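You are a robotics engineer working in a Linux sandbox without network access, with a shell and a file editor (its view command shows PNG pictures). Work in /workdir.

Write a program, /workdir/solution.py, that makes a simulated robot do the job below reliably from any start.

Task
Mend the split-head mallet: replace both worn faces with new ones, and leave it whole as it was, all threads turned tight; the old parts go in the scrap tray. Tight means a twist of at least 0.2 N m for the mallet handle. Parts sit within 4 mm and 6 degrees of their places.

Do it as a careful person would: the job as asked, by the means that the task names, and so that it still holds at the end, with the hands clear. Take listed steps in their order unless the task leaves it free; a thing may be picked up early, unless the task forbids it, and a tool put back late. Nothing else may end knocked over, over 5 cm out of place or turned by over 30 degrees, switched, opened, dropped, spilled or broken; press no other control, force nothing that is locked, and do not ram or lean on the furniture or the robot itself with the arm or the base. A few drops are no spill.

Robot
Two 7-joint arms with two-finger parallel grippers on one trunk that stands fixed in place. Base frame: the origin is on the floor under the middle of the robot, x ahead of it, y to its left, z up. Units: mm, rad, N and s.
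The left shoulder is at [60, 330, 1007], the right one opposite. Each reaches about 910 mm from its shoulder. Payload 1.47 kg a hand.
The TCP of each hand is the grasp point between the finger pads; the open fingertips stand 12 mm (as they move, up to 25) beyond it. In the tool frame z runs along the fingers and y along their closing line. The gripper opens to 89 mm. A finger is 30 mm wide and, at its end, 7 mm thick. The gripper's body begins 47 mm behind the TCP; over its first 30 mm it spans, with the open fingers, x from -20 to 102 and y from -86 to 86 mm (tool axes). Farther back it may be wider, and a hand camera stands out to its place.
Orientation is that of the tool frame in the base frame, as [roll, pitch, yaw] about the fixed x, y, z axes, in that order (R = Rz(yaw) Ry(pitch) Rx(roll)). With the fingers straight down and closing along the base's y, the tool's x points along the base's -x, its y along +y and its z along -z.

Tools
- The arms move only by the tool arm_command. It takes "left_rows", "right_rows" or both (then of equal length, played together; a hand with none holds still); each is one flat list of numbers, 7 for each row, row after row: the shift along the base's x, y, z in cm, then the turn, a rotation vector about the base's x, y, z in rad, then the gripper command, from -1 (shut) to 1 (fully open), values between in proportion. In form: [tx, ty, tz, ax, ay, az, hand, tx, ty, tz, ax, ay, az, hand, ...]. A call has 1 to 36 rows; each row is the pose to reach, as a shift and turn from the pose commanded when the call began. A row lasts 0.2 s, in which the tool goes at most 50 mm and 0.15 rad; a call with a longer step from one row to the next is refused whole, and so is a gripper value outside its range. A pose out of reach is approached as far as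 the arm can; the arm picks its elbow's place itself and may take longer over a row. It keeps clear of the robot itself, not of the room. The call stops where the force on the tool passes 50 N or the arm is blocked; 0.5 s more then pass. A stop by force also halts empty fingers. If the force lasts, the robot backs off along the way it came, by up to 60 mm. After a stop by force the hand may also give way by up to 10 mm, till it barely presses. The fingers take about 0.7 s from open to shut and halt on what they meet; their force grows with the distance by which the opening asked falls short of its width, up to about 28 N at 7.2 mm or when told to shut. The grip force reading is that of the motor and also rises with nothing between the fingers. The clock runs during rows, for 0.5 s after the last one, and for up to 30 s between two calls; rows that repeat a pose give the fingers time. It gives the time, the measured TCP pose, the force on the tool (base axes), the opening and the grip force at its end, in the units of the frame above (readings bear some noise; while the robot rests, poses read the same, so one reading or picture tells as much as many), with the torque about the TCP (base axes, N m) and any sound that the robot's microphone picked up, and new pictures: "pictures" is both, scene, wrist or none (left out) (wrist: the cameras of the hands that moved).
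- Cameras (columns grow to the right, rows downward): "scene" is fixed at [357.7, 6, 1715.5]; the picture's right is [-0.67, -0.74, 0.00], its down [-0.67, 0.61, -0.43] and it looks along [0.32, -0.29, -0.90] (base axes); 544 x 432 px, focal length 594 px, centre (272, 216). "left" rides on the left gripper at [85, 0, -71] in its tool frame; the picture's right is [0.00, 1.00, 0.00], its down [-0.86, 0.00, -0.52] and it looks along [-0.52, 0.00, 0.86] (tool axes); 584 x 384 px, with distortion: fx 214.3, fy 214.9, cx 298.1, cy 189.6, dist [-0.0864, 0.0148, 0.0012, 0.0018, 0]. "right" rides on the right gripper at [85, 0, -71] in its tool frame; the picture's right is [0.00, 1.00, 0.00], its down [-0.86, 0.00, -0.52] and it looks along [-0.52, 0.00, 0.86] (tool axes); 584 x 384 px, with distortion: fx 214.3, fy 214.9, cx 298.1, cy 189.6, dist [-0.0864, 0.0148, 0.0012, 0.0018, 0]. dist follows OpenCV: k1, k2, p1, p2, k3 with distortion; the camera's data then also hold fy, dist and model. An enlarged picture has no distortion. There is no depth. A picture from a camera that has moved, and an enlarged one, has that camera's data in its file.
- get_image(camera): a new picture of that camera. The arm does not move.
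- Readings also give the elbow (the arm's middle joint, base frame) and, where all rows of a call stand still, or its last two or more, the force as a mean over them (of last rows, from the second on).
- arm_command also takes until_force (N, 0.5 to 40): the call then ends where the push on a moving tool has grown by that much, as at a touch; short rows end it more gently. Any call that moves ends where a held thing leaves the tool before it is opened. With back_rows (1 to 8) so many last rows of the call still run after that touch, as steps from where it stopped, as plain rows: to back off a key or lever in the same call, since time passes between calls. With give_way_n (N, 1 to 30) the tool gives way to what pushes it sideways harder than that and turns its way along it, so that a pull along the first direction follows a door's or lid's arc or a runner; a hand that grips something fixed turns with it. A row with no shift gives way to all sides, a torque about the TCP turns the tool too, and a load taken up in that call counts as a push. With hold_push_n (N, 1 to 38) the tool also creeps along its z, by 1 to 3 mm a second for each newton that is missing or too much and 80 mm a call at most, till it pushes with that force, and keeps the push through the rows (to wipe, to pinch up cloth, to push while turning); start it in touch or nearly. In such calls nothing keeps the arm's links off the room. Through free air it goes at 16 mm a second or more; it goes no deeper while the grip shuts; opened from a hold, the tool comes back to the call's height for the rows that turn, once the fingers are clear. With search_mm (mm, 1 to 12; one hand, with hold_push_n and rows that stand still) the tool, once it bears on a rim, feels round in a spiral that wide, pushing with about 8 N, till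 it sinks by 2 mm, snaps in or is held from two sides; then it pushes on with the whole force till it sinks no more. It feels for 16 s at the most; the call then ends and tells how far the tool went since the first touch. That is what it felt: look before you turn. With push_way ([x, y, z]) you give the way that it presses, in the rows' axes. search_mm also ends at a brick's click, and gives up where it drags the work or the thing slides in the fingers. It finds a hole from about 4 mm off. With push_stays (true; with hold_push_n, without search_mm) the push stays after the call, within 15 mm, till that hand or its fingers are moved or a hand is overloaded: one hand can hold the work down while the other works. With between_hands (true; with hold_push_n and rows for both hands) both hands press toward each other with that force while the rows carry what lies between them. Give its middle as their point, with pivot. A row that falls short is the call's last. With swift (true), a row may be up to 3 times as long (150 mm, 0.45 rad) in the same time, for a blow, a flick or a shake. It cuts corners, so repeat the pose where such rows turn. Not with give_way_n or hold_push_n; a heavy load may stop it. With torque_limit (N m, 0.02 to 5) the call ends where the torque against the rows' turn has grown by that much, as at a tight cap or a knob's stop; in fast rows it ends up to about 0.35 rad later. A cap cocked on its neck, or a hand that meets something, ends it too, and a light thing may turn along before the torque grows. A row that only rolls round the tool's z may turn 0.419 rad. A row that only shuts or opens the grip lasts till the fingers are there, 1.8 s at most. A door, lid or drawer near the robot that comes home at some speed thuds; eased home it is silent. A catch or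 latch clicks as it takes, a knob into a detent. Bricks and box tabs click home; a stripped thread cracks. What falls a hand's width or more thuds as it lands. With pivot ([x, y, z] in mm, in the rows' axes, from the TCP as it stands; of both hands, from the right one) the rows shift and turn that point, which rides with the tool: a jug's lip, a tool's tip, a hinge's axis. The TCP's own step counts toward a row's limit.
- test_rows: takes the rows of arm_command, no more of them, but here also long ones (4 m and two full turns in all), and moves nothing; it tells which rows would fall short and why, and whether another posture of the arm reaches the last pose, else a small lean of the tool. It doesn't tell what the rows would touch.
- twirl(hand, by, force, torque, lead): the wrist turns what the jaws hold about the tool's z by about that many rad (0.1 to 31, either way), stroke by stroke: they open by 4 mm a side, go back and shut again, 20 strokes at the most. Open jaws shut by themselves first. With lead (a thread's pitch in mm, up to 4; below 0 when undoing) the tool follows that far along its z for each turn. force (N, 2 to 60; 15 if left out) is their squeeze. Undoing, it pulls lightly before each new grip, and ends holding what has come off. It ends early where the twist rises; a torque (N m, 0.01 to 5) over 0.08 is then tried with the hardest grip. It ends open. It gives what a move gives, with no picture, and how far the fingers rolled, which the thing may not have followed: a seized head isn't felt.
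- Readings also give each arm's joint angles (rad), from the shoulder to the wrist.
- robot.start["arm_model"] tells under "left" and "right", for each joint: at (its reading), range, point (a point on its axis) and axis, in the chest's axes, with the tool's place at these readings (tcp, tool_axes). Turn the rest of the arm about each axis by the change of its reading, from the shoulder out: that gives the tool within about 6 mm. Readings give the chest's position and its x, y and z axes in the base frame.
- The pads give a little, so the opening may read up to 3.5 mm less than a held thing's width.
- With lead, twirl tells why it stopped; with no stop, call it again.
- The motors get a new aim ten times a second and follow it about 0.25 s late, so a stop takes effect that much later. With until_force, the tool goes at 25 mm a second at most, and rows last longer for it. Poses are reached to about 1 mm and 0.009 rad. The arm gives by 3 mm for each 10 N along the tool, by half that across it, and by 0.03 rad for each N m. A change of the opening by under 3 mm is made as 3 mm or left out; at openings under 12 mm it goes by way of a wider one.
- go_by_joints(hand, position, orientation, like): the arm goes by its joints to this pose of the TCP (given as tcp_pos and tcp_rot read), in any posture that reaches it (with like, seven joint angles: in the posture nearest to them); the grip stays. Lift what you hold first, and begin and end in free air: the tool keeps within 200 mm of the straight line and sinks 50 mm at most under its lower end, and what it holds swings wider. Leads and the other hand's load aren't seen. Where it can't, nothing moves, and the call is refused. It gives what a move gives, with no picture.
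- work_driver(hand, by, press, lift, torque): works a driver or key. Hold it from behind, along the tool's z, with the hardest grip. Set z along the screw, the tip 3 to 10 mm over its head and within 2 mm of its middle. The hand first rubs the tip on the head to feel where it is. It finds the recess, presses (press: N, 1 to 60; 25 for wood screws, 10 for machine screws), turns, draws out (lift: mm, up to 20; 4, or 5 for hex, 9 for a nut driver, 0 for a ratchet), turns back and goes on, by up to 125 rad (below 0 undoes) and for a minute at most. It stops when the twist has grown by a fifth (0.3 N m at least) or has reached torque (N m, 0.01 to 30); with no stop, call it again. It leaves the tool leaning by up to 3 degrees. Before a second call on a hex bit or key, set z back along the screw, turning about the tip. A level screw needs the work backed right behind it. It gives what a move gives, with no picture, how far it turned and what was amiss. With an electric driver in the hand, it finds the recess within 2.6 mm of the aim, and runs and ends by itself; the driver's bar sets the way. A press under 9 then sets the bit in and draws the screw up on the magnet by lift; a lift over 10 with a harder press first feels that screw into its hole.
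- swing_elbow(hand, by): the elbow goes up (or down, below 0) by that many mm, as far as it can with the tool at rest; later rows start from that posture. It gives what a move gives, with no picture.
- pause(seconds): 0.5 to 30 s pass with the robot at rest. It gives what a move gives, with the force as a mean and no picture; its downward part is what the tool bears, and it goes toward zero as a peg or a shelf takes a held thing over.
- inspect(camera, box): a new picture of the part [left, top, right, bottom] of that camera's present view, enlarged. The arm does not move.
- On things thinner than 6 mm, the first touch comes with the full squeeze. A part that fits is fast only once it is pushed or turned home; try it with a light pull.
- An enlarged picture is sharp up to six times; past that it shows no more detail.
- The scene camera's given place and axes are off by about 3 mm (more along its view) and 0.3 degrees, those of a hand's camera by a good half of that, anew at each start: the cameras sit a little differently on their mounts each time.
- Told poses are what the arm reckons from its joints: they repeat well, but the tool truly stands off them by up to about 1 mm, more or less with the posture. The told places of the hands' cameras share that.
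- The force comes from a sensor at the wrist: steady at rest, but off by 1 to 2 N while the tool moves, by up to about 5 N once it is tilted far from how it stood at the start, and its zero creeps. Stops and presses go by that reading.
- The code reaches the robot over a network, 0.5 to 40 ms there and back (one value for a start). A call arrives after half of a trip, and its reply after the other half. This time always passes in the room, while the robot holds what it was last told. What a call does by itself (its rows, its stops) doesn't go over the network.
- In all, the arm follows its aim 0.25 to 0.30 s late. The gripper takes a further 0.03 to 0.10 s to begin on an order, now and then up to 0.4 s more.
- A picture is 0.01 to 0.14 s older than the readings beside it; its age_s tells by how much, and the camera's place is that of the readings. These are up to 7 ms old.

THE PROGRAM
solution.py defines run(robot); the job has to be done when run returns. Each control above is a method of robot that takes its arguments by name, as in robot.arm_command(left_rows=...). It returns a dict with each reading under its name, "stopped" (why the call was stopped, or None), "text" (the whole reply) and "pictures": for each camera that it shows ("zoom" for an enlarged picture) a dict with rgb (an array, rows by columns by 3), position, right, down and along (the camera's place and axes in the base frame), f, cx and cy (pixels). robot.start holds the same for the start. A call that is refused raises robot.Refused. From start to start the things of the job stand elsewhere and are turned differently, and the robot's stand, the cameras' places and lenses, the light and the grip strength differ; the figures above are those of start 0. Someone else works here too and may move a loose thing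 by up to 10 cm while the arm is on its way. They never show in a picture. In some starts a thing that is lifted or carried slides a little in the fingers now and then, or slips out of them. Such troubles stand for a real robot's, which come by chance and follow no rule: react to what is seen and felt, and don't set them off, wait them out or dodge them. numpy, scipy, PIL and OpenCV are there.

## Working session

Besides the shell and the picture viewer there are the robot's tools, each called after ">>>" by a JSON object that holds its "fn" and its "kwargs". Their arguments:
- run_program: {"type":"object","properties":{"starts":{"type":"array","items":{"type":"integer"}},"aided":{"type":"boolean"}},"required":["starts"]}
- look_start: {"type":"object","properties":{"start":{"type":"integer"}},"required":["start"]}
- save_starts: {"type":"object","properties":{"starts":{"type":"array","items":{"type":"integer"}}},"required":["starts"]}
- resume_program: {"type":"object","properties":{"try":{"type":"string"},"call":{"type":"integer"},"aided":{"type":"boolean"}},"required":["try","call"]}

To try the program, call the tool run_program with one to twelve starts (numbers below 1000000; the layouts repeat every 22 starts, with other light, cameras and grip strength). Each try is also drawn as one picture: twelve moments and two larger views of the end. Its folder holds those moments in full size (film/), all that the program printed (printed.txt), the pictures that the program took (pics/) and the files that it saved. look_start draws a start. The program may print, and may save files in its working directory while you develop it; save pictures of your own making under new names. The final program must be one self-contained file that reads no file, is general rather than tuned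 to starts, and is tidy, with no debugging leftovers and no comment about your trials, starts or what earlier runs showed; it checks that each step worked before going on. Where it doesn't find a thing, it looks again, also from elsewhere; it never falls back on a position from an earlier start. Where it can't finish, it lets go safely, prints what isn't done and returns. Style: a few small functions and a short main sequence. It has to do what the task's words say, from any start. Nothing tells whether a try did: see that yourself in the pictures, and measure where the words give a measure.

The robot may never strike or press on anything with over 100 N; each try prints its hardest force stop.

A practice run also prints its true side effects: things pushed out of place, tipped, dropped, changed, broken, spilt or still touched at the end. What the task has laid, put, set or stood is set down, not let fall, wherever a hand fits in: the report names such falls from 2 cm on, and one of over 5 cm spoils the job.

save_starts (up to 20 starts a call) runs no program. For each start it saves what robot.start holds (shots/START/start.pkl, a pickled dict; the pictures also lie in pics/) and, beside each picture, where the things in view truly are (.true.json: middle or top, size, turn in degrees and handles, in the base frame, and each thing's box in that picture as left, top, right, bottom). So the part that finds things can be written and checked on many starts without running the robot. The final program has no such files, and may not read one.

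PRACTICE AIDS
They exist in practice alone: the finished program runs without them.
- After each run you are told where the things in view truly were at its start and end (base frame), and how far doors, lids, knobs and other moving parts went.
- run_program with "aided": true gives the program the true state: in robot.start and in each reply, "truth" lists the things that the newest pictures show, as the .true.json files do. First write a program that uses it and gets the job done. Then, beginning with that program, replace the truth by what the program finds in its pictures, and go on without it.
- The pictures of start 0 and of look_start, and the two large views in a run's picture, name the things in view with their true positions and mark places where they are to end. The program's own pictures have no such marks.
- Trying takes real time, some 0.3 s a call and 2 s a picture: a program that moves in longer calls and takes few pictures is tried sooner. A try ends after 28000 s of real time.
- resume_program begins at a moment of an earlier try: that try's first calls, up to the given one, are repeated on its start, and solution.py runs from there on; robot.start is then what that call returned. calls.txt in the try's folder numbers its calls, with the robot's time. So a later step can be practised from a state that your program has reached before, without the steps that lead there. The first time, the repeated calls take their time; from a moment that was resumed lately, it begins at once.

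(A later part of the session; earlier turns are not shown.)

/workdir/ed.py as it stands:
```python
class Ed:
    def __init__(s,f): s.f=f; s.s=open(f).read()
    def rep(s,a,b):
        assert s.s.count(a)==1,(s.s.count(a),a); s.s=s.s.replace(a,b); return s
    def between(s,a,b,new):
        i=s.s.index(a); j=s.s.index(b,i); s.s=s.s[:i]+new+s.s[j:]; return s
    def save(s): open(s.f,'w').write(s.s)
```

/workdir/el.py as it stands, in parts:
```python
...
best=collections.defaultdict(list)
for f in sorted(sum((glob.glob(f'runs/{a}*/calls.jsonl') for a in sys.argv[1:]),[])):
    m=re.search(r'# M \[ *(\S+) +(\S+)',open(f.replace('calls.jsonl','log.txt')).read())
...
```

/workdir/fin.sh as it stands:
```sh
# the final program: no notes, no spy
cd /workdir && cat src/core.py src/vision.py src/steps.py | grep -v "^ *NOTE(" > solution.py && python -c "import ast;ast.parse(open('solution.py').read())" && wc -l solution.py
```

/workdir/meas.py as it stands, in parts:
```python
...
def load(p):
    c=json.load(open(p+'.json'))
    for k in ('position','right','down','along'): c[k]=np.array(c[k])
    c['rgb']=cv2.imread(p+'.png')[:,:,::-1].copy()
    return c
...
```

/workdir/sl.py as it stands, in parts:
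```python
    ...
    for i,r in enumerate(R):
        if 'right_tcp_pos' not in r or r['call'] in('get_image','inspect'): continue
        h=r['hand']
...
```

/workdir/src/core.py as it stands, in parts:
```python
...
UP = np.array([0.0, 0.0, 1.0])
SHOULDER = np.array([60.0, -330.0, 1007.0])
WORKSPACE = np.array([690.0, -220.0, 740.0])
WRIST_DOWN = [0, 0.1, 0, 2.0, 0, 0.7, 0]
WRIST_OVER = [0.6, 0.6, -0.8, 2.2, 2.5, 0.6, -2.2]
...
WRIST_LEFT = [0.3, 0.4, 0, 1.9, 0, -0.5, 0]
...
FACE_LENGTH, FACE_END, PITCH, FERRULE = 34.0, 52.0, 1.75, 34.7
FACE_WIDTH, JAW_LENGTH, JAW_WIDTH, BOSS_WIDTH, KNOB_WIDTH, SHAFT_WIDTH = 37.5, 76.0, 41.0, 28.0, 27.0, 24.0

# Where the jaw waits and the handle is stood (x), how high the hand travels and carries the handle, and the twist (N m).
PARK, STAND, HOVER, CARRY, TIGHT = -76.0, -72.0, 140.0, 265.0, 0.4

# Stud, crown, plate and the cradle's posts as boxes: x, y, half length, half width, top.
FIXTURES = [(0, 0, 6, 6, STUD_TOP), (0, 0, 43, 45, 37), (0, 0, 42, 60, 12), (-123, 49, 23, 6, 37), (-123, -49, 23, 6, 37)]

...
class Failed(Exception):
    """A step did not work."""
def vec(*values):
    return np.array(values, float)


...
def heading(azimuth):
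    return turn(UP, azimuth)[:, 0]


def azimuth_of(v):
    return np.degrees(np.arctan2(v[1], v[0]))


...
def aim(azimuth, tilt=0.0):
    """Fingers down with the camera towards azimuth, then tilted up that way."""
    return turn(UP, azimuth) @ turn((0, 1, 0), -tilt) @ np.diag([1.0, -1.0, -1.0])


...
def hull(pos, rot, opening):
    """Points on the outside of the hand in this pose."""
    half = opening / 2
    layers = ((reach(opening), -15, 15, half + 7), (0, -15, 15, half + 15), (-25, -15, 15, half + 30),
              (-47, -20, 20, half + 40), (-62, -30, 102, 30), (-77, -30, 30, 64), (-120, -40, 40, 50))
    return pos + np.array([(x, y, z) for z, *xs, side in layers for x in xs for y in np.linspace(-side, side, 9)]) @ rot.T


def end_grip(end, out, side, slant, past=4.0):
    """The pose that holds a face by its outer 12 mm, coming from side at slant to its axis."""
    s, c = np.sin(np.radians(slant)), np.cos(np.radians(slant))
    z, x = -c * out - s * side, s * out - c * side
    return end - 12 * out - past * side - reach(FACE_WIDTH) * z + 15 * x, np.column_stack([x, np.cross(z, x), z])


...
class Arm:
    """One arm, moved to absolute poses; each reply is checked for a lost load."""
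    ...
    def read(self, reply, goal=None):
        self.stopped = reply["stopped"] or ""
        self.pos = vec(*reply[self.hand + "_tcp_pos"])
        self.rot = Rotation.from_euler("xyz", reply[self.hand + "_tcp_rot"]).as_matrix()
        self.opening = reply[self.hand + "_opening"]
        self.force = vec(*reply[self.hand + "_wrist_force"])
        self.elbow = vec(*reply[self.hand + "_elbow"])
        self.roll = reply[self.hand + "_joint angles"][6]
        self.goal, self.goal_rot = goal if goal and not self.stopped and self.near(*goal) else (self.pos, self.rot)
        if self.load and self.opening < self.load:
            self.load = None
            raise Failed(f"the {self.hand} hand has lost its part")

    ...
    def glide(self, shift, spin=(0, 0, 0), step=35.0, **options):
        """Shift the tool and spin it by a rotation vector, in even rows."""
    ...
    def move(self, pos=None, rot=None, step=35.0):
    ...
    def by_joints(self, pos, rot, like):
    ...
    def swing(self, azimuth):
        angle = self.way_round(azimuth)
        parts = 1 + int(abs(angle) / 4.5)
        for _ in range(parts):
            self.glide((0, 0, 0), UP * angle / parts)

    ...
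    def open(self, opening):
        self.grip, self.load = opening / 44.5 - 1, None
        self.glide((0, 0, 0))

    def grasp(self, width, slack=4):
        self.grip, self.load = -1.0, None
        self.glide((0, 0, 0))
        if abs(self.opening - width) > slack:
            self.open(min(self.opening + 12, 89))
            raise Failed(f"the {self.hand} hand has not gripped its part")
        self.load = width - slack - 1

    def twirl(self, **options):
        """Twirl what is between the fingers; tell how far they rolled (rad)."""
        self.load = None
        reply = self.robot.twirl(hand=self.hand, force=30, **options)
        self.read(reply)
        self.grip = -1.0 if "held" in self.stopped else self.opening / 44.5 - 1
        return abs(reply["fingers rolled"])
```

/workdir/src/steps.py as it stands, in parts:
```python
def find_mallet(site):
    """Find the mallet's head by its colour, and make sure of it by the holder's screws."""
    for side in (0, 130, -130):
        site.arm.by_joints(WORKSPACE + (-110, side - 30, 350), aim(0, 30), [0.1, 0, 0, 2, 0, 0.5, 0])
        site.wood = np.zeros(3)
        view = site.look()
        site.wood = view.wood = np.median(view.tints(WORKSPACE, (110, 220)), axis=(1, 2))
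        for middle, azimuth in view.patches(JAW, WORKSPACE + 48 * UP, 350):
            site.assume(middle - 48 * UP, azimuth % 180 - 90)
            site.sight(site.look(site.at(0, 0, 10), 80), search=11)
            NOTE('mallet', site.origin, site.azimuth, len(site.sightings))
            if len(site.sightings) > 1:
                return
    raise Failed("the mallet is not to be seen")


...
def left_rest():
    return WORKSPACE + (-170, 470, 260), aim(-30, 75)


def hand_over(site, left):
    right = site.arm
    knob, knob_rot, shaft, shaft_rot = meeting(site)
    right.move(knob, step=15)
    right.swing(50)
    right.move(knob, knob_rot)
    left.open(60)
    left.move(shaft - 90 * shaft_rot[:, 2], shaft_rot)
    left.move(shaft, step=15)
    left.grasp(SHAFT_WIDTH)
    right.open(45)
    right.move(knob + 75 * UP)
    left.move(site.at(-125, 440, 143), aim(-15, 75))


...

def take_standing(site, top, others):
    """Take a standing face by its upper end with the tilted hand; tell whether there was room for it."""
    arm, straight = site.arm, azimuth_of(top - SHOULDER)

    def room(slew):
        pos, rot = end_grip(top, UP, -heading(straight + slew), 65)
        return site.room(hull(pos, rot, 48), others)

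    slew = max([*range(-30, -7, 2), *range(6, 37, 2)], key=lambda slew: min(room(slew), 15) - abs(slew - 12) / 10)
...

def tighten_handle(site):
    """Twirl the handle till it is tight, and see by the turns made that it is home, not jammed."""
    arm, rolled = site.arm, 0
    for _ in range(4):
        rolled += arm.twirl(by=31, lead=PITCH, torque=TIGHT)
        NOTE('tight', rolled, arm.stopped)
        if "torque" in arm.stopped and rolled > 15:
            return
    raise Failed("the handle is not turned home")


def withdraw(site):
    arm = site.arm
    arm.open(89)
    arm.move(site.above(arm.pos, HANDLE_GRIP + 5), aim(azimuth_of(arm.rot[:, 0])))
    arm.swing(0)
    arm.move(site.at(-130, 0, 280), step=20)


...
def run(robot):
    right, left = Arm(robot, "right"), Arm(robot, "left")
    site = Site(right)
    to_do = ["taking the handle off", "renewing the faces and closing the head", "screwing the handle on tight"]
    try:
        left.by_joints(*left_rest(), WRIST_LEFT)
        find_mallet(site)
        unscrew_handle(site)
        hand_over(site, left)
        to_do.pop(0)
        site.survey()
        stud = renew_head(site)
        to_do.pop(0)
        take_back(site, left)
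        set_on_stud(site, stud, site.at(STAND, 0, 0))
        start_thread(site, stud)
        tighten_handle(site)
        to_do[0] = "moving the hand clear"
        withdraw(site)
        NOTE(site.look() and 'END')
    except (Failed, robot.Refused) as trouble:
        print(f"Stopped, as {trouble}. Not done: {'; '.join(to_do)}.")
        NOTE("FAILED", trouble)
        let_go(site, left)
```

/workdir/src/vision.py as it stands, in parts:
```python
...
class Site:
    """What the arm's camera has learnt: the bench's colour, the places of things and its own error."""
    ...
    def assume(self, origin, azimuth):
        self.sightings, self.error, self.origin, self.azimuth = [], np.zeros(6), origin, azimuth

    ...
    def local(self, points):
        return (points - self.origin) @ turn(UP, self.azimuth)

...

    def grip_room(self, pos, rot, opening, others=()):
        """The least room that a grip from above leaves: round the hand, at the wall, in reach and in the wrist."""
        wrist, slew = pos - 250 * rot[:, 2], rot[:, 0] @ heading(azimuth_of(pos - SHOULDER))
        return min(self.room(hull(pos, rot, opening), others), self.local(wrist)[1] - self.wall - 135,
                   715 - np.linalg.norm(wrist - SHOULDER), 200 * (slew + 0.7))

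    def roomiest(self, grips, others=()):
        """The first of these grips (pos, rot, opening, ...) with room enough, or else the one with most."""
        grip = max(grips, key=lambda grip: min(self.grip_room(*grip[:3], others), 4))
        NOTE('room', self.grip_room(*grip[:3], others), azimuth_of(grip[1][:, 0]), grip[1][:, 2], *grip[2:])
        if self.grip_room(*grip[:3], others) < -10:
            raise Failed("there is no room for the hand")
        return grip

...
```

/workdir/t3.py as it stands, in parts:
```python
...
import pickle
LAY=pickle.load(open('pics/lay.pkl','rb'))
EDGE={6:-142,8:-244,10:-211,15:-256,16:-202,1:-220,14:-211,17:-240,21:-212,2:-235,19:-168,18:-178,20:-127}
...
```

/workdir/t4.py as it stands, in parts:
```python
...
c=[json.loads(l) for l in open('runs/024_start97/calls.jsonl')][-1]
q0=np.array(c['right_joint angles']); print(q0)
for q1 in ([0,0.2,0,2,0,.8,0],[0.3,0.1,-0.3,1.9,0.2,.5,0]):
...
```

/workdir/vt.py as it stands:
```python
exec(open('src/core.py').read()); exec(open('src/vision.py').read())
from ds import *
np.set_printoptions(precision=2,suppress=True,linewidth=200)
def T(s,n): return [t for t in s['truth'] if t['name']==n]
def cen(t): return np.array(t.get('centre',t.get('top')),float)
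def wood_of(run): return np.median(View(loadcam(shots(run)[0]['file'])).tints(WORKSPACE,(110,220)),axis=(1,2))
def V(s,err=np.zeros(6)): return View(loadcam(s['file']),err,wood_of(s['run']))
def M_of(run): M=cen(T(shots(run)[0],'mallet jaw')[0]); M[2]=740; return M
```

View /workdir/pics/t1.png

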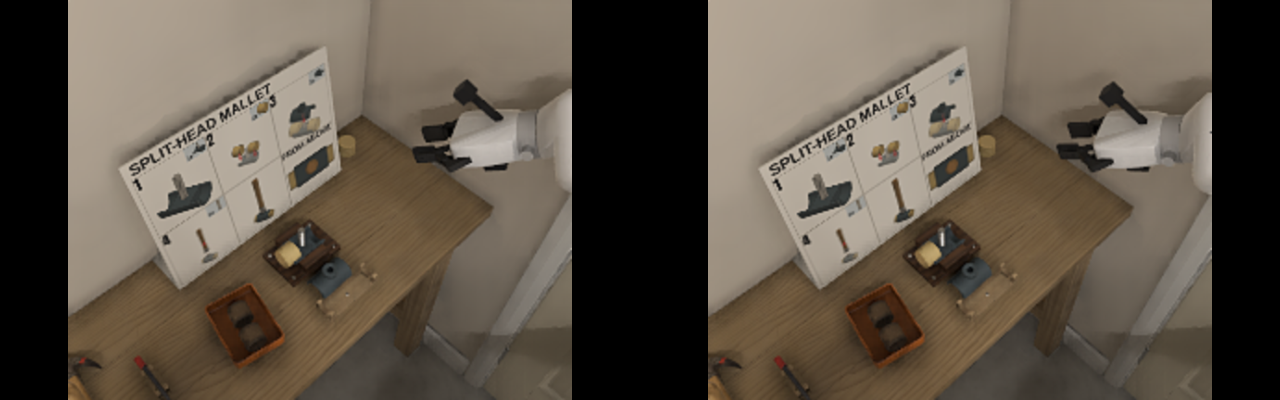

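```bash
cd /workdir && cat > e3.py <<'E'
from vt import *
import re,pickle,json
def NOTE(*a): pass
lay=pickle.load(open('pics/lay.pkl','rb')); sv={}; used={}
for f in sorted(glob.glob('runs/0[23]*/log.txt')):
    L=int(f.split('start')[1].split('/')[0])%22
    m=re.findall(r'# approach (-\d+) (-\d+) (\d+) (\S+)',open(f).read())
    if m: sv[L]=[int(v) for v in m[0][:3]]
    R=[json.loads(l) for l in open(f.replace('log.txt','calls.jsonl'))]
    for r in R:
        if any(b in r['by'] for b in('take_standing',)) and 'right_tcp_rot' in r and r['call']!='inspect':
            z=Rotation.from_euler('xyz',r['right_tcp_rot']).as_matrix()[:,2]; w=np.array(r['right_tcp_pos'])-250*z
            if z[2]>-0.6: used.setdefault(f[5:17],[]).append((round(w[1]-lay[L][0]+365),round(w[0]),r['right_joint angles'][4]>1.5,bool(r['stopped'])))
print(sorted((min(v),k) for k,v in used.items())[:8])
site=Site.__new__(Site); site.tray=None
for L in range(22):
    My,F=lay[L]; site.assume(vec(705,My,740),0)
    if L not in sv: print(L,'no survey',My,F); continue
    site.wall,site.edge,site.foot=sv[L]; F=sorted(F); out=[]
    for i,(x,y) in enumerate(F):
        top=vec(x,y,774); others=[vec(*F[1],766)] if i==0 else []; straight=azimuth_of(top-SHOULDER)
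        def room(slew,w=True):
            pos,rot=end_grip(top,UP,-heading(straight+slew),65)
            return min(site.room(hull(pos,rot,48),others), site.local(pos-250*rot[:,2])[1]-site.wall-105 if w else 99)
        s=[max([*range(-30,-7,2),*range(6,37,2)],key=lambda s:min(room(s,w),15)-abs(s-12)/10) for w in(False,True)]
        out.append(f"({x-705:.0f},{y-My:.0f}) {s[0]}->{s[1]} room {room(s[1]):.0f}")
    print(L,sv[L],*out,sep='  ')
E
python e3.py
```

```text
[((47, 411, True, True), '031_start148'), ((66, 587, True, False), '031_start142'), ((68, 416, True, False), '031_start147'), ((72, 490, True, False), '031_start149'), ((73, 486, True, False), '031_start146'), ((78, 388, True, False), '031_start140'), ((80, 341, True, False), '028_start122'), ((81, 340, True, False), '031_start144')]
0  [-364, -175, 92]  (-59,-119) 16->16 room 17  (24,-118) 12->12 room 20
1  [-364, -213, 96]  (-62,-143) 12->12 room 39  (40,-268) 12->-8 room 47
2  [-364, -243, 80]  (-83,-105) 24->24 room 17  (37,-182) 12->12 room 40
3 no survey -230.0 [(np.float64(608.0), np.float64(-405.0)), (np.float64(726.0), np.float64(-366.0))]
4 no survey -230.0 [(np.float64(617.0), np.float64(-523.0)), (np.float64(734.0), np.float64(-372.0))]
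5 no survey -130.0 [(np.float64(663.0), np.float64(-238.0)), (np.float64(700.0), np.float64(-354.0))]
6  [-364, -143, 78]  (-110,-184) 12->12 room 19  (135,-311) -18->-18 room 16
7  [-364, -242, 91]  (-125,-104) 14->14 room 15  (27,-256) 12->10 room 16
8  [-365, -244, 96]  (-70,-125) 12->12 room 30  (114,-314) -14->-14 room 9
9  [-364, -214, 95]  (-30,-182) 12->12 room 59  (20,-321) -30->-30 room 11
10  [-365, -204, 98]  (9,-152) 12->12 room 42  (126,-256) 16->-8 room 9
11  [-365, -225, 82]  (-83,-134) 12->12 room 32  (0,-162) 12->12 room 51
12  [-364, -262, 89]  (-117,-262) 12->-8 room 42  (-59,-163) 12->12 room 32
13  [-364, -172, 94]  (-82,-108) 12->12 room 17  (-34,-189) 12->12 room 16
14  [-364, -213, 96]  (18,-106) 12->12 room 16  (30,-277) 10->-8 room 36
15  [-363, -259, 92]  (-42,-275) 12->-8 room 38  (98,-299) -8->-8 room 6
16  [-364, -204, 99]  (54,-238) 12->-8 room 37  (130,-253) 24->-8 room 6
17  [-364, -243, 84]  (-91,-229) 12->6 room 18  (35,-278) 10->-8 room 36
18  [-364, -185, 71]  (-104,-231) 12->6 room 17  (-48,-97) 20->20 room 15
19  [-364, -173, 71]  (-83,-88) 36->36 room 8  (12,-163) 12->12 room 51
20 no survey -130.0 [(np.float64(642.0), np.float64(-210.0)), (np.float64(732.0), np.float64(-286.0))]
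21 no survey -230.0 [(np.float64(683.0), np.float64(-466.0)), (np.float64(751.0), np.float64(-499.0))]
```

```bash
cd /workdir && python - <<'E'
from ed import Ed
s=Ed('src/steps.py')
s.rep('''        return site.room(hull(pos, rot, 48), others)
''','''        return min(site.room(hull(pos, rot, 48), others), site.wrist_room(pos, rot) - 105)
''').save()
v=Ed('src/vision.py')
v.between("    def grip_room","    def roomiest",'''    def wrist_room(self, pos, rot):
        return self.local(pos - WRIST * rot[:, 2])[1] - self.wall

    def grip_room(self, pos, rot, opening, others=()):
        """The least room that a grip from above leaves: round the hand, at the wall, in reach and in the wrist."""
        slew = rot[:, 0] @ heading(azimuth_of(pos - SHOULDER))
        return min(self.room(hull(pos, rot, opening), others), self.wrist_room(pos, rot) - 135,
                   715 - np.linalg.norm(pos - WRIST * rot[:, 2] - SHOULDER), 200 * (slew + 0.7))

''').save()
c=Ed('src/core.py')
c.rep("WRIST_DOWN =","WRIST = 250.0\nWRIST_DOWN =").save()
import glob,json,numpy as np,pickle
P=[]
for f in glob.glob('shots/*/start.pkl'):
    s=pickle.load(open(f,'rb')); P.append([*s['left_tcp_pos'],s['left_joint angles'][6],*s['right_tcp_pos'],s['right_joint angles'][6]])
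for f in glob.glob('runs/03*/calls.jsonl')+glob.glob('runs/02*/calls.jsonl'):
    r=json.loads(open(f).readline())
    if 'right_tcp_pos' in r and r['time_s']<12: P.append([np.nan]*4+[*r['right_tcp_pos'],r['right_joint angles'][6]])
P=np.array(P); np.set_printoptions(suppress=True,precision=1); print(len(P)); print(np.nanpercentile(P,[0,10,50,90,100],axis=0))
E
grep -n "twirl" runs/031_start149/calls.txt | tail -2 | cut -c1-200; cat > src/x7.py <<'E'

def run(robot):
    arm = Arm(robot, "right"); arm.grip = arm.opening / 44.5 - 1
    arm.swing(azimuth_of(arm.pos - SHOULDER) + 110)
    arm.grasp(KNOB_WIDTH); a0 = azimuth_of(arm.rot[:, 0]); out = []
    for k in range(12):
        r = robot.arm_command(right_rows=[0, 0, 0, 0, 0, -0.07, -1, 0, 0, 0, 0, 0, -0.14, -1]); arm.read(r)
        out.append(f"{a0 - azimuth_of(arm.rot[:, 0]):.0f}:{r['right_moment'][2]:.2f}")
        if abs(r['right_moment'][2]) > 0.6: break
    print(*out)
    arm.open(60)
E
cat src/core.py src/vision.py src/steps.py src/x7.py > solution.py
```

```text
102
[[ 319.3  -13.7 1059.5   -2.5  299.3 -488.4 1079.8   -2.9]
 [ 377.9    5.  1062.5   -2.5  315.3 -401.4 1090.8   -2.8]
 [ 386.1   60.8 1132.9   -2.5  365.6 -282.6 1134.2    2.6]
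 [ 391.    91.5 1175.3   -2.3  436.4 -209.4 1179.3    2.7]
 [ 391.5  103.7 1180.9   -2.2  471.7 -193.  1189.3    2.8]]
222:222 557.5 s twirl
223:223 594.2 s twirl
```

>>> {"fn": "resume_program", "kwargs": {"try": "031_start149", "call": 223}}

```text
start 149: the program ran to its end; ended at 615 s after 15 calls; force stops 0; side effects: none; picture: runs/032_start149/film.png
truly, at the start (base frame, mm): new face middle [614.0, -359.0, 757.0], turned -70.0 degrees; new face middle [740.0, -408.0, 757.0], turned -11.0 degrees; mallet jaw middle [705.0, -130.0, 793.0], turned -90.0 degrees; mallet handle middle [705.0, -130.0, 917.0], turned -90.0 degrees; worn face middle [705.0, -95.0, 776.0], turned -177.0 degrees; worn face middle [705.0, -165.0, 776.0], turned -165.0 degrees; scrap top [679.0, 42.0, 744.0], turned -66.0 degrees
truly, at the end (base frame, mm): new face middle [706.0, -94.0, 775.0], turned -2.0 degrees; new face middle [704.0, -166.0, 775.0], turned -2.0 degrees; mallet jaw middle [705.0, -130.0, 792.0], turned -92.0 degrees; mallet handle middle [704.0, -130.0, 916.0], turned -55.0 degrees; worn face middle [692.0, 11.0, 763.0], turned 25.0 degrees; worn face middle [671.0, 54.0, 763.0], turned 24.0 degrees; scrap top [679.0, 42.0, 744.0], turned -66.0 degrees; mallet leaflet middle [836.0, -154.0, 890.0], turned -90.0 degrees; mallet crown middle [705.0, -130.0, 787.0], turned -92.0 degrees; scrap tray middle [679.0, 42.0, 753.0], turned -66.0 degrees; nail set middle [684.0, 216.0, 756.0], turned -90.0 degrees; green curved claw hammer middle [690.0, 314.0, 751.0], turned -90.0 degrees; yellow tack hammer middle [678.0, 448.0, 748.0], turned -90.0 degrees; hammer peg middle [622.0, 561.0, 782.0], turned -90.0 degrees; hammer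 peg middle [664.0, 561.0, 782.0], turned -90.0 degrees; hammer peg middle [706.0, 561.0, 782.0], turned -90.0 degrees
8:0.17 16:0.18 23:0.19 31:0.25 39:0.25 47:0.35 55:0.40 63:0.39 71:0.28 79:0.37 87:0.42 96:0.31
```

```bash
cd /workdir && python - <<'E'
from ed import Ed
s=Ed('src/steps.py')
s.between("def tighten_handle","def withdraw",'''def wrench(arm):
    """Turn the knob in the hardest grip till it is tight or the pads slip; give the greatest twist."""
    arm.swing(azimuth_of(arm.pos - SHOULDER) + 70)
    idle, most = arm.twist, 0
    arm.grasp(KNOB_WIDTH)
    for _ in range(10):
        arm.glide((0, 0, 0), -0.2 * UP)
        most = max(most, arm.twist - idle)
        NOTE('twist', arm.twist - idle)
        if most > TIGHT:
            break
    arm.open(40)
    return most


def tighten_handle(site):
    """Twirl the handle down and wrench it tight; the turns made tell that it is home and not jammed."""
    arm, rolled = site.arm, 0
    for _ in range(5):
        rolled += arm.twirl(by=31, lead=PITCH, torque=TIGHT)
        NOTE('tight', rolled, arm.stopped)
        if arm.stopped and wrench(arm) > TIGHT_ENOUGH and rolled > 15:
            return
    raise Failed("the handle is not home and tight")


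''')
s.between("    for side in (0, 130, -130):","        site.wood = np.zeros(3)",'''    for side in (0, 130, -130, 60):
        with suppress(Failed):
            site.arm.by_joints(WORKSPACE + (-110, side - 30, 350), aim(0, 30), WRIST_HIGH)
''')
s.rep("        left.by_joints(*left_rest(), WRIST_LEFT)\n","        make_way(left)\n")
s.rep('''def hand_over(site, left):''','''def make_way(left):
    left.move(WORKSPACE + (-270, 480, 360), aim(-90))
    left.by_joints(*left_rest(), WRIST_LEFT)


def hand_over(site, left):''')
s.save()
c=Ed('src/core.py')
c.rep("WRIST_DOWN =","WRIST_HIGH = [0.1, 0, 0, 2.0, 0, 0.5, 0]\nWRIST_DOWN =")
c.between("# Where the jaw waits","\n# Stud, crown",'''# Where the jaw waits and the handle is stood (x), and how high the hand travels and carries the handle.
PARK, STAND, HOVER, CARRY = -76.0, -72.0, 140.0, 265.0

# The twist (N m) that is aimed at, and the least that counts.
TIGHT, TIGHT_ENOUGH = 0.42, 0.27
''')
c.rep('''        self.elbow =''','''        self.twist = reply[self.hand + "_moment"][2]
        self.elbow =''').save()
E
sed -n 14,42p src/core.py; sh b.sh
```

```text
UP = np.array([0.0, 0.0, 1.0])
SHOULDER = np.array([60.0, -330.0, 1007.0])
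WORKSPACE = np.array([690.0, -220.0, 740.0])
WRIST = 250.0
WRIST_HIGH = [0.1, 0, 0, 2.0, 0, 0.5, 0]
WRIST_DOWN = [0, 0.1, 0, 2.0, 0, 0.7, 0]
WRIST_OVER = [0.6, 0.6, -0.8, 2.2, 2.5, 0.6, -2.2]
WRIST_UNDER = [0, 0.5, 0, 2.2, 0, -0.8, 0]
WRIST_LEFT = [0.3, 0.4, 0, 1.9, 0, -0.5, 0]

# The mallet in its holder: x across the head, y along it, z up from the bench.
SCREWS = np.array([(x, y, 13.2) for x in (-34.22, 34.22) for y in (-52.14, 52.14)])
AXIS, BOSS_TOP, THREAD_START, STUD_TOP, HANDLE_GRIP = 36.0, 69.0, 76.0, 82.0, 243.0
FACE_LENGTH, FACE_END, PITCH, FERRULE = 34.0, 52.0, 1.75, 34.7
FACE_WIDTH, JAW_LENGTH, JAW_WIDTH, BOSS_WIDTH, KNOB_WIDTH, SHAFT_WIDTH = 37.5, 76.0, 41.0, 28.0, 27.0, 24.0

# Where the jaw waits and the handle is stood (x), and how high the hand travels and carries the handle.
PARK, STAND, HOVER, CARRY = -76.0, -72.0, 140.0, 265.0

# The twist (N m) that is aimed at, and the least that counts.
TIGHT, TIGHT_ENOUGH = 0.42, 0.27

# Stud, crown, plate and the cradle's posts as boxes: x, y, half length, half width, top.
FIXTURES = [(0, 0, 6, 6, STUD_TOP), (0, 0, 43, 45, 37), (0, 0, 42, 60, 12), (-123, 49, 23, 6, 37), (-123, -49, 23, 6, 37)]

# Colours are logarithms, less those of the bench: lightness, red over green, green over blue.
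TINT = np.array([(1 / 3, 1 / 3, 1 / 3), (1, -1, 0), (0, 1, -1)]).T
Kind = namedtuple("Kind", "name colour size", defaults=[None])
JAW = Kind("jaw", lambda light, red, yellow: (red < -0.21) & (yellow < -0.25), (42, 76))
1037 solution.py
```

>>> {"fn": "run_program", "kwargs": {"starts": [145,148,153,155,157,158,161,164,166,168,171,172], "aided": false}}

```text
start 145: the program ran to its end; ended at 621 s after 244 calls; force stops 0; side effects: none; picture: runs/033_start145/film.png
truly, at the start (base frame, mm): new face middle [623.0, -238.0, 757.0], turned 17.0 degrees; new face middle [671.0, -319.0, 757.0], turned 19.0 degrees; mallet jaw middle [705.0, -130.0, 793.0], turned -90.0 degrees; mallet handle middle [705.0, -130.0, 917.0], turned -90.0 degrees; worn face middle [705.0, -95.0, 776.0], turned -177.0 degrees; worn face middle [705.0, -165.0, 776.0], turned -165.0 degrees; scrap top [665.0, 19.0, 744.0], turned -75.0 degrees; scrap tray middle [665.0, 19.0, 753.0], turned -75.0 degrees
truly, at the end (base frame, mm): new face middle [706.0, -95.0, 775.0], turned -2.0 degrees; new face middle [704.0, -166.0, 775.0], turned -2.0 degrees; mallet jaw middle [705.0, -130.0, 792.0], turned -92.0 degrees; mallet handle middle [703.0, -130.0, 916.0], turned -64.0 degrees; worn face middle [675.0, -12.0, 763.0], turned 16.0 degrees; worn face middle [661.0, 33.0, 763.0], turned 16.0 degrees; scrap top [665.0, 19.0, 744.0], turned -75.0 degrees; mallet crown middle [705.0, -130.0, 787.0], turned -92.0 degrees; nail set middle [684.0, 216.0, 756.0], turned -90.0 degrees; mallet leaflet middle [844.0, -91.0, 890.0], turned -90.0 degrees; scrap tray middle [665.0, 19.0, 753.0], turned -75.0 degrees; green curved claw hammer middle [690.0, 314.0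, 751.0], turned -90.0 degrees; yellow tack hammer middle [678.0, 448.0, 748.0], turned -90.0 degrees; hammer peg middle [622.0, 561.0, 782.0], turned -90.0 degrees; hammer peg middle [664.0, 561.0, 782.0], turned -90.0 degrees; hammer peg middle [706.0, 561.0, 782.0], turned -90.0 degrees

start 148: the program ran to its end; ended at 596 s after 244 calls; force stops 0; side effects: none; picture: runs/033_start148/film.png
truly, at the start (base frame, mm): new face middle [835.0, -383.0, 757.0], turned 126.0 degrees; new face middle [759.0, -368.0, 757.0], turned -4.0 degrees; mallet jaw middle [705.0, -130.0, 793.0], turned -90.0 degrees; mallet handle middle [705.0, -130.0, 917.0], turned -90.0 degrees; worn face middle [705.0, -95.0, 776.0], turned -177.0 degrees; worn face middle [705.0, -165.0, 776.0], turned -165.0 degrees; scrap top [660.0, 47.0, 744.0], turned -11.0 degrees
truly, at the end (base frame, mm): new face middle [704.0, -166.0, 775.0], turned -2.0 degrees; new face middle [706.0, -94.0, 775.0], turned -2.0 degrees; mallet jaw middle [705.0, -130.0, 792.0], turned -92.0 degrees; mallet handle middle [702.0, -130.0, 916.0], turned -54.0 degrees; worn face middle [629.0, 51.0, 763.0], turned 78.0 degrees; worn face middle [676.0, 43.0, 763.0], turned 79.0 degrees; scrap top [660.0, 47.0, 744.0], turned -11.0 degrees; mallet crown middle [705.0, -130.0, 787.0], turned -92.0 degrees; nail set middle [684.0, 216.0, 756.0], turned -90.0 degrees; mallet leaflet middle [849.0, -121.0, 890.0], turned -90.0 degrees; scrap tray middle [660.0, 47.0, 753.0], turned -11.0 degrees; green curved claw hammer middle [690.0, 314.0, 751.0], turned -90.0 degrees; yellow tack hammer middle [678.0, 448.0, 748.0], turned -90.0 degrees; hammer peg middle [622.0, 561.0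, 782.0], turned -90.0 degrees; hammer peg middle [664.0, 561.0, 782.0], turned -90.0 degrees; hammer peg middle [706.0, 561.0, 782.0], turned -90.0 degrees

start 153: the program ran to its end; ended at 604 s after 247 calls; force stops 0; side effects: none; picture: runs/033_start153/film.png
truly, at the start (base frame, mm): new face middle [751.0, -499.0, 757.0], turned -128.0 degrees; new face middle [683.0, -466.0, 757.0], turned -165.0 degrees; mallet jaw middle [705.0, -230.0, 793.0], turned -90.0 degrees; mallet handle middle [705.0, -230.0, 917.0], turned -90.0 degrees; worn face middle [705.0, -195.0, 776.0], turned -177.0 degrees; worn face middle [705.0, -265.0, 776.0], turned -165.0 degrees; scrap top [674.0, -22.0, 744.0], turned -98.0 degrees; scrap tray middle [674.0, -22.0, 753.0], turned -98.0 degrees; nail set middle [684.0, 116.0, 756.0], turned -90.0 degrees
truly, at the end (base frame, mm): new face middle [704.0, -266.0, 775.0], turned 178.0 degrees; new face middle [706.0, -194.0, 775.0], turned -2.0 degrees; mallet jaw middle [705.0, -230.0, 792.0], turned -92.0 degrees; mallet handle middle [703.0, -230.0, 916.0], turned -59.0 degrees; worn face middle [678.0, -63.0, 761.0], turned 79.0 degrees; worn face middle [677.0, -4.0, 763.0], turned -7.0 degrees; scrap top [674.0, -22.0, 744.0], turned -98.0 degrees; mallet crown middle [705.0, -230.0, 787.0], turned -92.0 degrees; mallet leaflet middle [837.0, -235.0, 890.0], turned -88.0 degrees; hammer peg middle [622.0, 461.0, 782.0], turned -90.0 degrees; nail set middle [684.0, 116.0, 756.0], turned -90.0 degrees; hammer peg middle [664.0, 461.0, 782.0], turned -90.0 degrees; green curved claw hammer middle [690.0, 214.0, 751.0], turned -90.0 degrees; yellow tack hammer middle [678.0, 348.0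, 748.0], turned -90.0 degrees; hammer peg middle [622.0, 509.0, 782.0], turned -90.0 degrees; hammer peg middle [706.0, 461.0, 782.0], turned -90.0 degrees

start 155: the program ran to its end; ended at 615 s after 244 calls; force stops 0; side effects: none; picture: runs/033_start155/film.png
truly, at the start (base frame, mm): new face middle [643.0, -323.0, 757.0], turned -84.0 degrees; new face middle [745.0, -448.0, 757.0], turned -139.0 degrees; mallet jaw middle [705.0, -180.0, 793.0], turned -90.0 degrees; mallet handle middle [705.0, -180.0, 917.0], turned -90.0 degrees; worn face middle [705.0, -145.0, 776.0], turned -177.0 degrees; worn face middle [705.0, -215.0, 776.0], turned -165.0 degrees; scrap top [657.0, 3.0, 744.0], turned -55.0 degrees; scrap tray middle [657.0, 3.0, 753.0], turned -55.0 degrees; nail set middle [684.0, 166.0, 756.0], turned -90.0 degrees
truly, at the end (base frame, mm): new face middle [706.0, -145.0, 775.0], turned -2.0 degrees; new face middle [704.0, -216.0, 775.0], turned 178.0 degrees; mallet jaw middle [705.0, -180.0, 792.0], turned -92.0 degrees; mallet handle middle [702.0, -180.0, 916.0], turned -63.0 degrees; worn face middle [677.0, -24.0, 763.0], turned 36.0 degrees; worn face middle [652.0, 15.0, 763.0], turned 35.0 degrees; scrap top [657.0, 3.0, 744.0], turned -55.0 degrees; mallet crown middle [705.0, -180.0, 787.0], turned -92.0 degrees; mallet leaflet middle [846.0, -180.0, 890.0], turned -90.0 degrees; nail set middle [684.0, 166.0, 756.0], turned -90.0 degrees; scrap tray middle [657.0, 3.0, 753.0], turned -55.0 degrees; green curved claw hammer middle [690.0, 264.0, 751.0], turned -90.0 degrees; hammer peg middle [622.0, 511.0, 782.0], turned -90.0 degrees; yellow tack hammer middle [678.0, 398.0, 748.0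], turned -90.0 degrees; hammer peg middle [664.0, 511.0, 782.0], turned -90.0 degrees; hammer peg middle [706.0, 511.0, 782.0], turned -90.0 degrees

start 157: the program ran to its end; ended at 605 s after 241 calls; force stops 0; side effects: none; picture: runs/033_start157/film.png
truly, at the start (base frame, mm): new face middle [726.0, -366.0, 757.0], turned -29.0 degrees; new face middle [608.0, -405.0, 757.0], turned 8.0 degrees; mallet jaw middle [705.0, -230.0, 793.0], turned -90.0 degrees; mallet handle middle [705.0, -230.0, 917.0], turned -90.0 degrees; worn face middle [705.0, -195.0, 776.0], turned -177.0 degrees; worn face middle [705.0, -265.0, 776.0], turned -165.0 degrees; scrap top [652.0, -62.0, 744.0], turned -176.0 degrees; scrap tray middle [652.0, -62.0, 753.0], turned -176.0 degrees; nail set middle [684.0, 116.0, 756.0], turned -90.0 degrees
truly, at the end (base frame, mm): new face middle [704.0, -266.0, 775.0], turned 178.0 degrees; new face middle [706.0, -195.0, 775.0], turned -2.0 degrees; mallet jaw middle [705.0, -231.0, 792.0], turned -91.0 degrees; mallet handle middle [705.0, -230.0, 916.0], turned -71.0 degrees; worn face middle [622.0, -65.0, 763.0], turned 94.0 degrees; worn face middle [669.0, -60.0, 763.0], turned -87.0 degrees; scrap top [652.0, -62.0, 744.0], turned -176.0 degrees; mallet crown middle [705.0, -230.0, 787.0], turned -92.0 degrees; mallet leaflet middle [846.0, -230.0, 890.0], turned -90.0 degrees; hammer peg middle [622.0, 461.0, 782.0], turned -90.0 degrees; nail set middle [684.0, 116.0, 756.0], turned -90.0 degrees; scrap tray middle [652.0, -62.0, 753.0], turned -176.0 degrees; hammer peg middle [664.0, 461.0, 782.0], turned -90.0 degrees; green curved claw hammer middle [690.0, 214.0, 751.0],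 turned -90.0 degrees; yellow tack hammer middle [678.0, 348.0, 748.0], turned -90.0 degrees; hammer peg middle [622.0, 509.0, 782.0], turned -90.0 degrees

start 158: the program ran to its end; ended at 618 s after 238 calls; force stops 0; side effects: none; picture: runs/033_start158/film.png
truly, at the start (base frame, mm): new face middle [617.0, -523.0, 757.0], turned 68.0 degrees; new face middle [734.0, -372.0, 757.0], turned -96.0 degrees; mallet jaw middle [705.0, -230.0, 793.0], turned -90.0 degrees; mallet handle middle [705.0, -230.0, 917.0], turned -90.0 degrees; worn face middle [705.0, -195.0, 776.0], turned -177.0 degrees; worn face middle [705.0, -265.0, 776.0], turned -165.0 degrees; scrap top [666.0, -30.0, 744.0], turned -65.0 degrees; scrap tray middle [666.0, -30.0, 753.0], turned -65.0 degrees; nail set middle [684.0, 116.0, 756.0], turned -90.0 degrees
truly, at the end (base frame, mm): new face middle [706.0, -195.0, 775.0], turned 178.0 degrees; new face middle [704.0, -266.0, 775.0], turned 178.0 degrees; mallet jaw middle [705.0, -230.0, 792.0], turned -92.0 degrees; mallet handle middle [706.0, -230.0, 916.0], turned -64.0 degrees; worn face middle [683.0, -61.0, 763.0], turned 25.0 degrees; worn face middle [662.0, -15.0, 763.0], turned 25.0 degrees; scrap top [666.0, -30.0, 744.0], turned -65.0 degrees; mallet crown middle [705.0, -230.0, 787.0], turned -92.0 degrees; mallet leaflet middle [839.0, -147.0, 890.0], turned -89.0 degrees; hammer peg middle [622.0, 461.0, 782.0], turned -90.0 degrees; nail set middle [684.0, 116.0, 756.0], turned -90.0 degrees; hammer peg middle [664.0, 461.0, 782.0], turned -90.0 degrees; green curved claw hammer middle [690.0, 214.0, 751.0], turned -90.0 degrees; scrap tray middle [666.0, -30.0, 753.0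], turned -65.0 degrees; yellow tack hammer middle [678.0, 348.0, 748.0], turned -90.0 degrees; hammer peg middle [622.0, 509.0, 782.0], turned -90.0 degrees

start 161: the program ran to its end; ended at 604 s after 236 calls; force stops 0; side effects: none; picture: runs/033_start161/film.png
truly, at the start (base frame, mm): new face middle [732.0, -486.0, 757.0], turned 169.0 degrees; new face middle [580.0, -334.0, 757.0], turned 67.0 degrees; mallet jaw middle [705.0, -230.0, 793.0], turned -90.0 degrees; mallet handle middle [705.0, -230.0, 917.0], turned -90.0 degrees; worn face middle [705.0, -195.0, 776.0], turned -177.0 degrees; worn face middle [705.0, -265.0, 776.0], turned -165.0 degrees; scrap top [642.0, -47.0, 744.0], turned -64.0 degrees
truly, at the end (base frame, mm): new face middle [704.0, -266.0, 775.0], turned 178.0 degrees; new face middle [706.0, -195.0, 775.0], turned 178.0 degrees; mallet jaw middle [705.0, -230.0, 792.0], turned -92.0 degrees; mallet handle middle [705.0, -230.0, 916.0], turned -64.0 degrees; worn face middle [659.0, -78.0, 763.0], turned 27.0 degrees; worn face middle [635.0, -36.0, 763.0], turned 27.0 degrees; scrap top [642.0, -47.0, 744.0], turned -64.0 degrees; mallet crown middle [705.0, -230.0, 787.0], turned -92.0 degrees; mallet leaflet middle [839.0, -255.0, 890.0], turned -89.0 degrees; hammer peg middle [622.0, 461.0, 782.0], turned -90.0 degrees; nail set middle [684.0, 116.0, 756.0], turned -90.0 degrees; hammer peg middle [664.0, 461.0, 782.0], turned -90.0 degrees; scrap tray middle [642.0, -47.0, 753.0], turned -64.0 degrees; green curved claw hammer middle [690.0, 214.0, 751.0], turned -90.0 degrees; yellow tack hammer middle [678.0, 348.0, 748.0], turned -90.0 degrees; hammer peg middle [622.0,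 509.0, 782.0], turned -90.0 degrees

start 164: the program ran to its end; ended at 660 s after 266 calls; force stops 0; side effects: none; picture: runs/033_start164/film.png
truly, at the start (base frame, mm): new face middle [714.0, -282.0, 757.0], turned 149.0 degrees; new face middle [831.0, -386.0, 757.0], turned -103.0 degrees; mallet jaw middle [705.0, -130.0, 793.0], turned -90.0 degrees; mallet handle middle [705.0, -130.0, 917.0], turned -90.0 degrees; worn face middle [705.0, -95.0, 776.0], turned -177.0 degrees; worn face middle [705.0, -165.0, 776.0], turned -165.0 degrees; scrap top [670.0, 94.0, 744.0], turned -92.0 degrees
truly, at the end (base frame, mm): new face middle [706.0, -94.0, 775.0], turned 178.0 degrees; new face middle [704.0, -165.0, 775.0], turned 178.0 degrees; mallet jaw middle [705.0, -130.0, 792.0], turned -92.0 degrees; mallet handle middle [705.0, -130.0, 916.0], turned -64.0 degrees; worn face middle [674.0, 108.0, 761.0], turned -177.0 degrees; worn face middle [673.0, 63.0, 763.0], turned 0.0 degrees; scrap top [670.0, 94.0, 744.0], turned -92.0 degrees; mallet crown middle [705.0, -130.0, 787.0], turned -92.0 degrees; mallet leaflet middle [840.0, -120.0, 890.0], turned -88.0 degrees; nail set middle [684.0, 216.0, 756.0], turned -90.0 degrees; scrap tray middle [670.0, 94.0, 753.0], turned -92.0 degrees; green curved claw hammer middle [690.0, 314.0, 751.0], turned -90.0 degrees; yellow tack hammer middle [678.0, 448.0, 748.0], turned -90.0 degrees; hammer peg middle [622.0, 561.0, 782.0], turned -90.0 degrees; hammer peg middle [664.0, 561.0, 782.0], turned -90.0 degrees; hammer peg middle [706.0, 561.0, 782.0], turned -90.0 degrees
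Mishap: the right hand has lost its part.

start 166: the program ran to its end; ended at 609 s after 355 calls; force stops 0; side effects: none; picture: runs/033_start166/film.png
truly, at the start (base frame, mm): new face middle [646.0, -293.0, 757.0], turned -85.0 degrees; new face middle [588.0, -392.0, 757.0], turned -125.0 degrees; mallet jaw middle [705.0, -130.0, 793.0], turned -90.0 degrees; mallet handle middle [705.0, -130.0, 917.0], turned -90.0 degrees; worn face middle [705.0, -95.0, 776.0], turned -177.0 degrees; worn face middle [705.0, -165.0, 776.0], turned -165.0 degrees; scrap top [696.0, 58.0, 744.0], turned -125.0 degrees
truly, at the end (base frame, mm): new face middle [646.0, -293.0, 757.0], turned -85.0 degrees; new face middle [588.0, -392.0, 757.0], turned -125.0 degrees; mallet jaw middle [630.0, -130.0, 757.0], turned -89.0 degrees; mallet handle middle [705.0, -130.0, 923.0], turned 140.0 degrees; worn face middle [684.0, 30.0, 763.0], turned 146.0 degrees; worn face middle [710.0, 70.0, 761.0], turned 131.0 degrees; scrap top [696.0, 58.0, 744.0], turned -125.0 degrees; mallet crown middle [705.0, -130.0, 787.0], turned -91.0 degrees; mallet leaflet middle [837.0, -173.0, 890.0], turned -90.0 degrees; nail set middle [684.0, 216.0, 756.0], turned -90.0 degrees; green curved claw hammer middle [690.0, 314.0, 751.0], turned -90.0 degrees; scrap tray middle [696.0, 58.0, 753.0], turned -125.0 degrees; yellow tack hammer middle [678.0, 448.0, 748.0], turned -90.0 degrees; hammer peg middle [622.0, 561.0, 782.0], turned -90.0 degrees; hammer peg middle [664.0, 561.0, 782.0], turned -90.0 degrees; hammer peg middle [706.0, 561.0, 782.0], turned -90.0 degrees
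Mishap: the right hand has lost its part.
Mishap: the right arm did not get to [ 578. -390.  830.] stopped in row 5 (right hand): the arm was blocked; the commanded pose is now the measured one.
Mishap: the right arm did not get to [ 577. -389.  830.] stopped in row 5 (right hand): the arm was blocked; the commanded pose is now the measured one.
Mishap: the right arm did not get to [ 577. -389.  830.] stopped in row 5 (right hand): the arm was blocked (forearm on something outside); the commanded pose is now the measured one.
Mishap: the right arm did not get to [ 577. -390.  830.] stopped in row 5 (right hand): the arm was blocked (forearm on something outside); the commanded pose is now the measured one.
Mishap: the right arm did not get to [ 577. -389.  830.] stopped in row 5 (right hand): the arm was blocked; the commanded pose is now the measured one.
Mishap: the right arm did not get to [ 577. -389.  830.] stopped in row 5 (right hand): the arm was blocked (forearm on something outside); the commanded pose is now the measured one.
Mishap: the right arm did not get to [ 577. -389.  830.] stopped in row 5 (right hand): the arm was blocked; the commanded pose is now the measured one.
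Mishap: the right arm did not get to [ 577. -389.  830.] stopped in row 5 (right hand): the arm was blocked (forearm on something outside); the commanded pose is now the measured one.
Mishap: the right arm did not get to [ 577. -390.  830.] stopped in row 5 (right hand): the arm was blocked (forearm on something outside); the commanded pose is now the measured one.
Stopped, as the head could not be put together. Not done: renewing the faces and closing the head; screwing the handle on tight.

start 168: the program ran to its end; ended at 657 s after 271 calls; force stops 0; side effects: none; picture: runs/033_start168/film.png
truly, at the start (base frame, mm): new face middle [723.0, -236.0, 757.0], turned 57.0 degrees; new face middle [735.0, -407.0, 757.0], turned 164.0 degrees; mallet jaw middle [705.0, -130.0, 793.0], turned -90.0 degrees; mallet handle middle [705.0, -130.0, 917.0], turned -90.0 degrees; worn face middle [705.0, -95.0, 776.0], turned -177.0 degrees; worn face middle [705.0, -165.0, 776.0], turned -165.0 degrees; scrap top [626.0, 18.0, 744.0], turned -97.0 degrees; scrap tray middle [626.0, 18.0, 753.0], turned -97.0 degrees
truly, at the end (base frame, mm): new face middle [706.0, -94.0, 775.0], turned 178.0 degrees; new face middle [704.0, -165.0, 775.0], turned 178.0 degrees; mallet jaw middle [705.0, -130.0, 792.0], turned -92.0 degrees; mallet handle middle [705.0, -130.0, 916.0], turned -61.0 degrees; worn face middle [622.0, -12.0, 763.0], turned -5.0 degrees; worn face middle [635.0, 33.0, 763.0], turned 174.0 degrees; scrap top [626.0, 18.0, 744.0], turned -97.0 degrees; mallet crown middle [705.0, -130.0, 787.0], turned -92.0 degrees; nail set middle [684.0, 216.0, 756.0], turned -90.0 degrees; mallet leaflet middle [847.0, -131.0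, 890.0], turned -90.0 degrees; scrap tray middle [626.0, 18.0, 753.0], turned -97.0 degrees; green curved claw hammer middle [690.0, 314.0, 751.0], turned -90.0 degrees; yellow tack hammer middle [678.0, 448.0, 748.0], turned -90.0 degrees; hammer peg middle [622.0, 561.0, 782.0], turned -90.0 degrees; hammer peg middle [664.0, 561.0, 782.0], turned -90.0 degrees; hammer peg middle [706.0, 561.0, 782.0], turned -90.0 degrees
Mishap: the right hand has lost its part.

start 171: the program ran to its end; ended at 622 s after 246 calls; force stops 0; side effects: none; picture: runs/033_start171/film.png
truly, at the start (base frame, mm): new face middle [614.0, -359.0, 757.0], turned -70.0 degrees; new face middle [740.0, -408.0, 757.0], turned -11.0 degrees; mallet jaw middle [705.0, -130.0, 793.0], turned -90.0 degrees; mallet handle middle [705.0, -130.0, 917.0], turned -90.0 degrees; worn face middle [705.0, -95.0, 776.0], turned -177.0 degrees; worn face middle [705.0, -165.0, 776.0], turned -165.0 degrees; scrap top [679.0, 42.0, 744.0], turned -66.0 degrees; scrap tray middle [679.0, 42.0, 753.0], turned -66.0 degrees
truly, at the end (base frame, mm): new face middle [706.0, -95.0, 775.0], turned -2.0 degrees; new face middle [704.0, -165.0, 775.0], turned -2.0 degrees; mallet jaw middle [705.0, -130.0, 792.0], turned -92.0 degrees; mallet handle middle [705.0, -130.0, 916.0], turned -63.0 degrees; worn face middle [697.0, 12.0, 763.0], turned 25.0 degrees; worn face middle [674.0, 56.0, 763.0], turned 24.0 degrees; scrap top [679.0, 42.0, 744.0], turned -66.0 degrees; mallet crown middle [705.0, -130.0, 787.0], turned -92.0 degrees; mallet leaflet middle [836.0, -154.0, 890.0], turned -90.0 degrees; nail set middle [684.0, 216.0, 756.0], turned -90.0 degrees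; scrap tray middle [679.0, 42.0, 753.0], turned -66.0 degrees; green curved claw hammer middle [690.0, 314.0, 751.0], turned -90.0 degrees; yellow tack hammer middle [678.0, 448.0, 748.0], turned -90.0 degrees; hammer peg middle [622.0, 561.0, 782.0], turned -90.0 degrees; hammer peg middle [664.0, 561.0, 782.0], turned -90.0 degrees; hammer peg middle [706.0, 561.0, 782.0], turned -90.0 degrees

start 172: the program ran to its end; ended at 625 s after 245 calls; force stops 0; side effects: none; picture: runs/033_start172/film.png
truly, at the start (base frame, mm): new face middle [601.0, -361.0, 757.0], turned -149.0 degrees; new face middle [657.0, -227.0, 757.0], turned 148.0 degrees; mallet jaw middle [705.0, -130.0, 793.0], turned -90.0 degrees; mallet handle middle [705.0, -130.0, 917.0], turned -90.0 degrees; worn face middle [705.0, -95.0, 776.0], turned -177.0 degrees; worn face middle [705.0, -165.0, 776.0], turned -165.0 degrees; scrap top [632.0, 62.0, 744.0], turned -106.0 degrees
truly, at the end (base frame, mm): new face middle [706.0, -95.0, 775.0], turned -1.0 degrees; new face middle [704.0, -165.0, 775.0], turned -1.0 degrees; mallet jaw middle [705.0, -130.0, 792.0], turned -91.0 degrees; mallet handle middle [707.0, -130.0, 916.0], turned -66.0 degrees; worn face middle [623.0, 32.0, 763.0], turned -15.0 degrees; worn face middle [638.0, 80.0, 763.0], turned -15.0 degrees; scrap top [632.0, 62.0, 744.0], turned -106.0 degrees; mallet crown middle [705.0, -130.0, 787.0], turned -91.0 degrees; mallet leaflet middle [822.0, -100.0, 890.0], turned -90.0 degrees; nail set middle [684.0, 216.0, 756.0], turned -90.0 degrees; scrap tray middle [632.0, 62.0, 753.0], turned -106.0 degrees; green curved claw hammer middle [690.0, 314.0, 751.0], turned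 -90.0 degrees; yellow tack hammer middle [678.0, 448.0, 748.0], turned -90.0 degrees; hammer peg middle [622.0, 561.0, 782.0], turned -90.0 degrees; hammer peg middle [664.0, 561.0, 782.0], turned -90.0 degrees; hammer peg middle [706.0, 561.0, 782.0], turned -90.0 degrees
```

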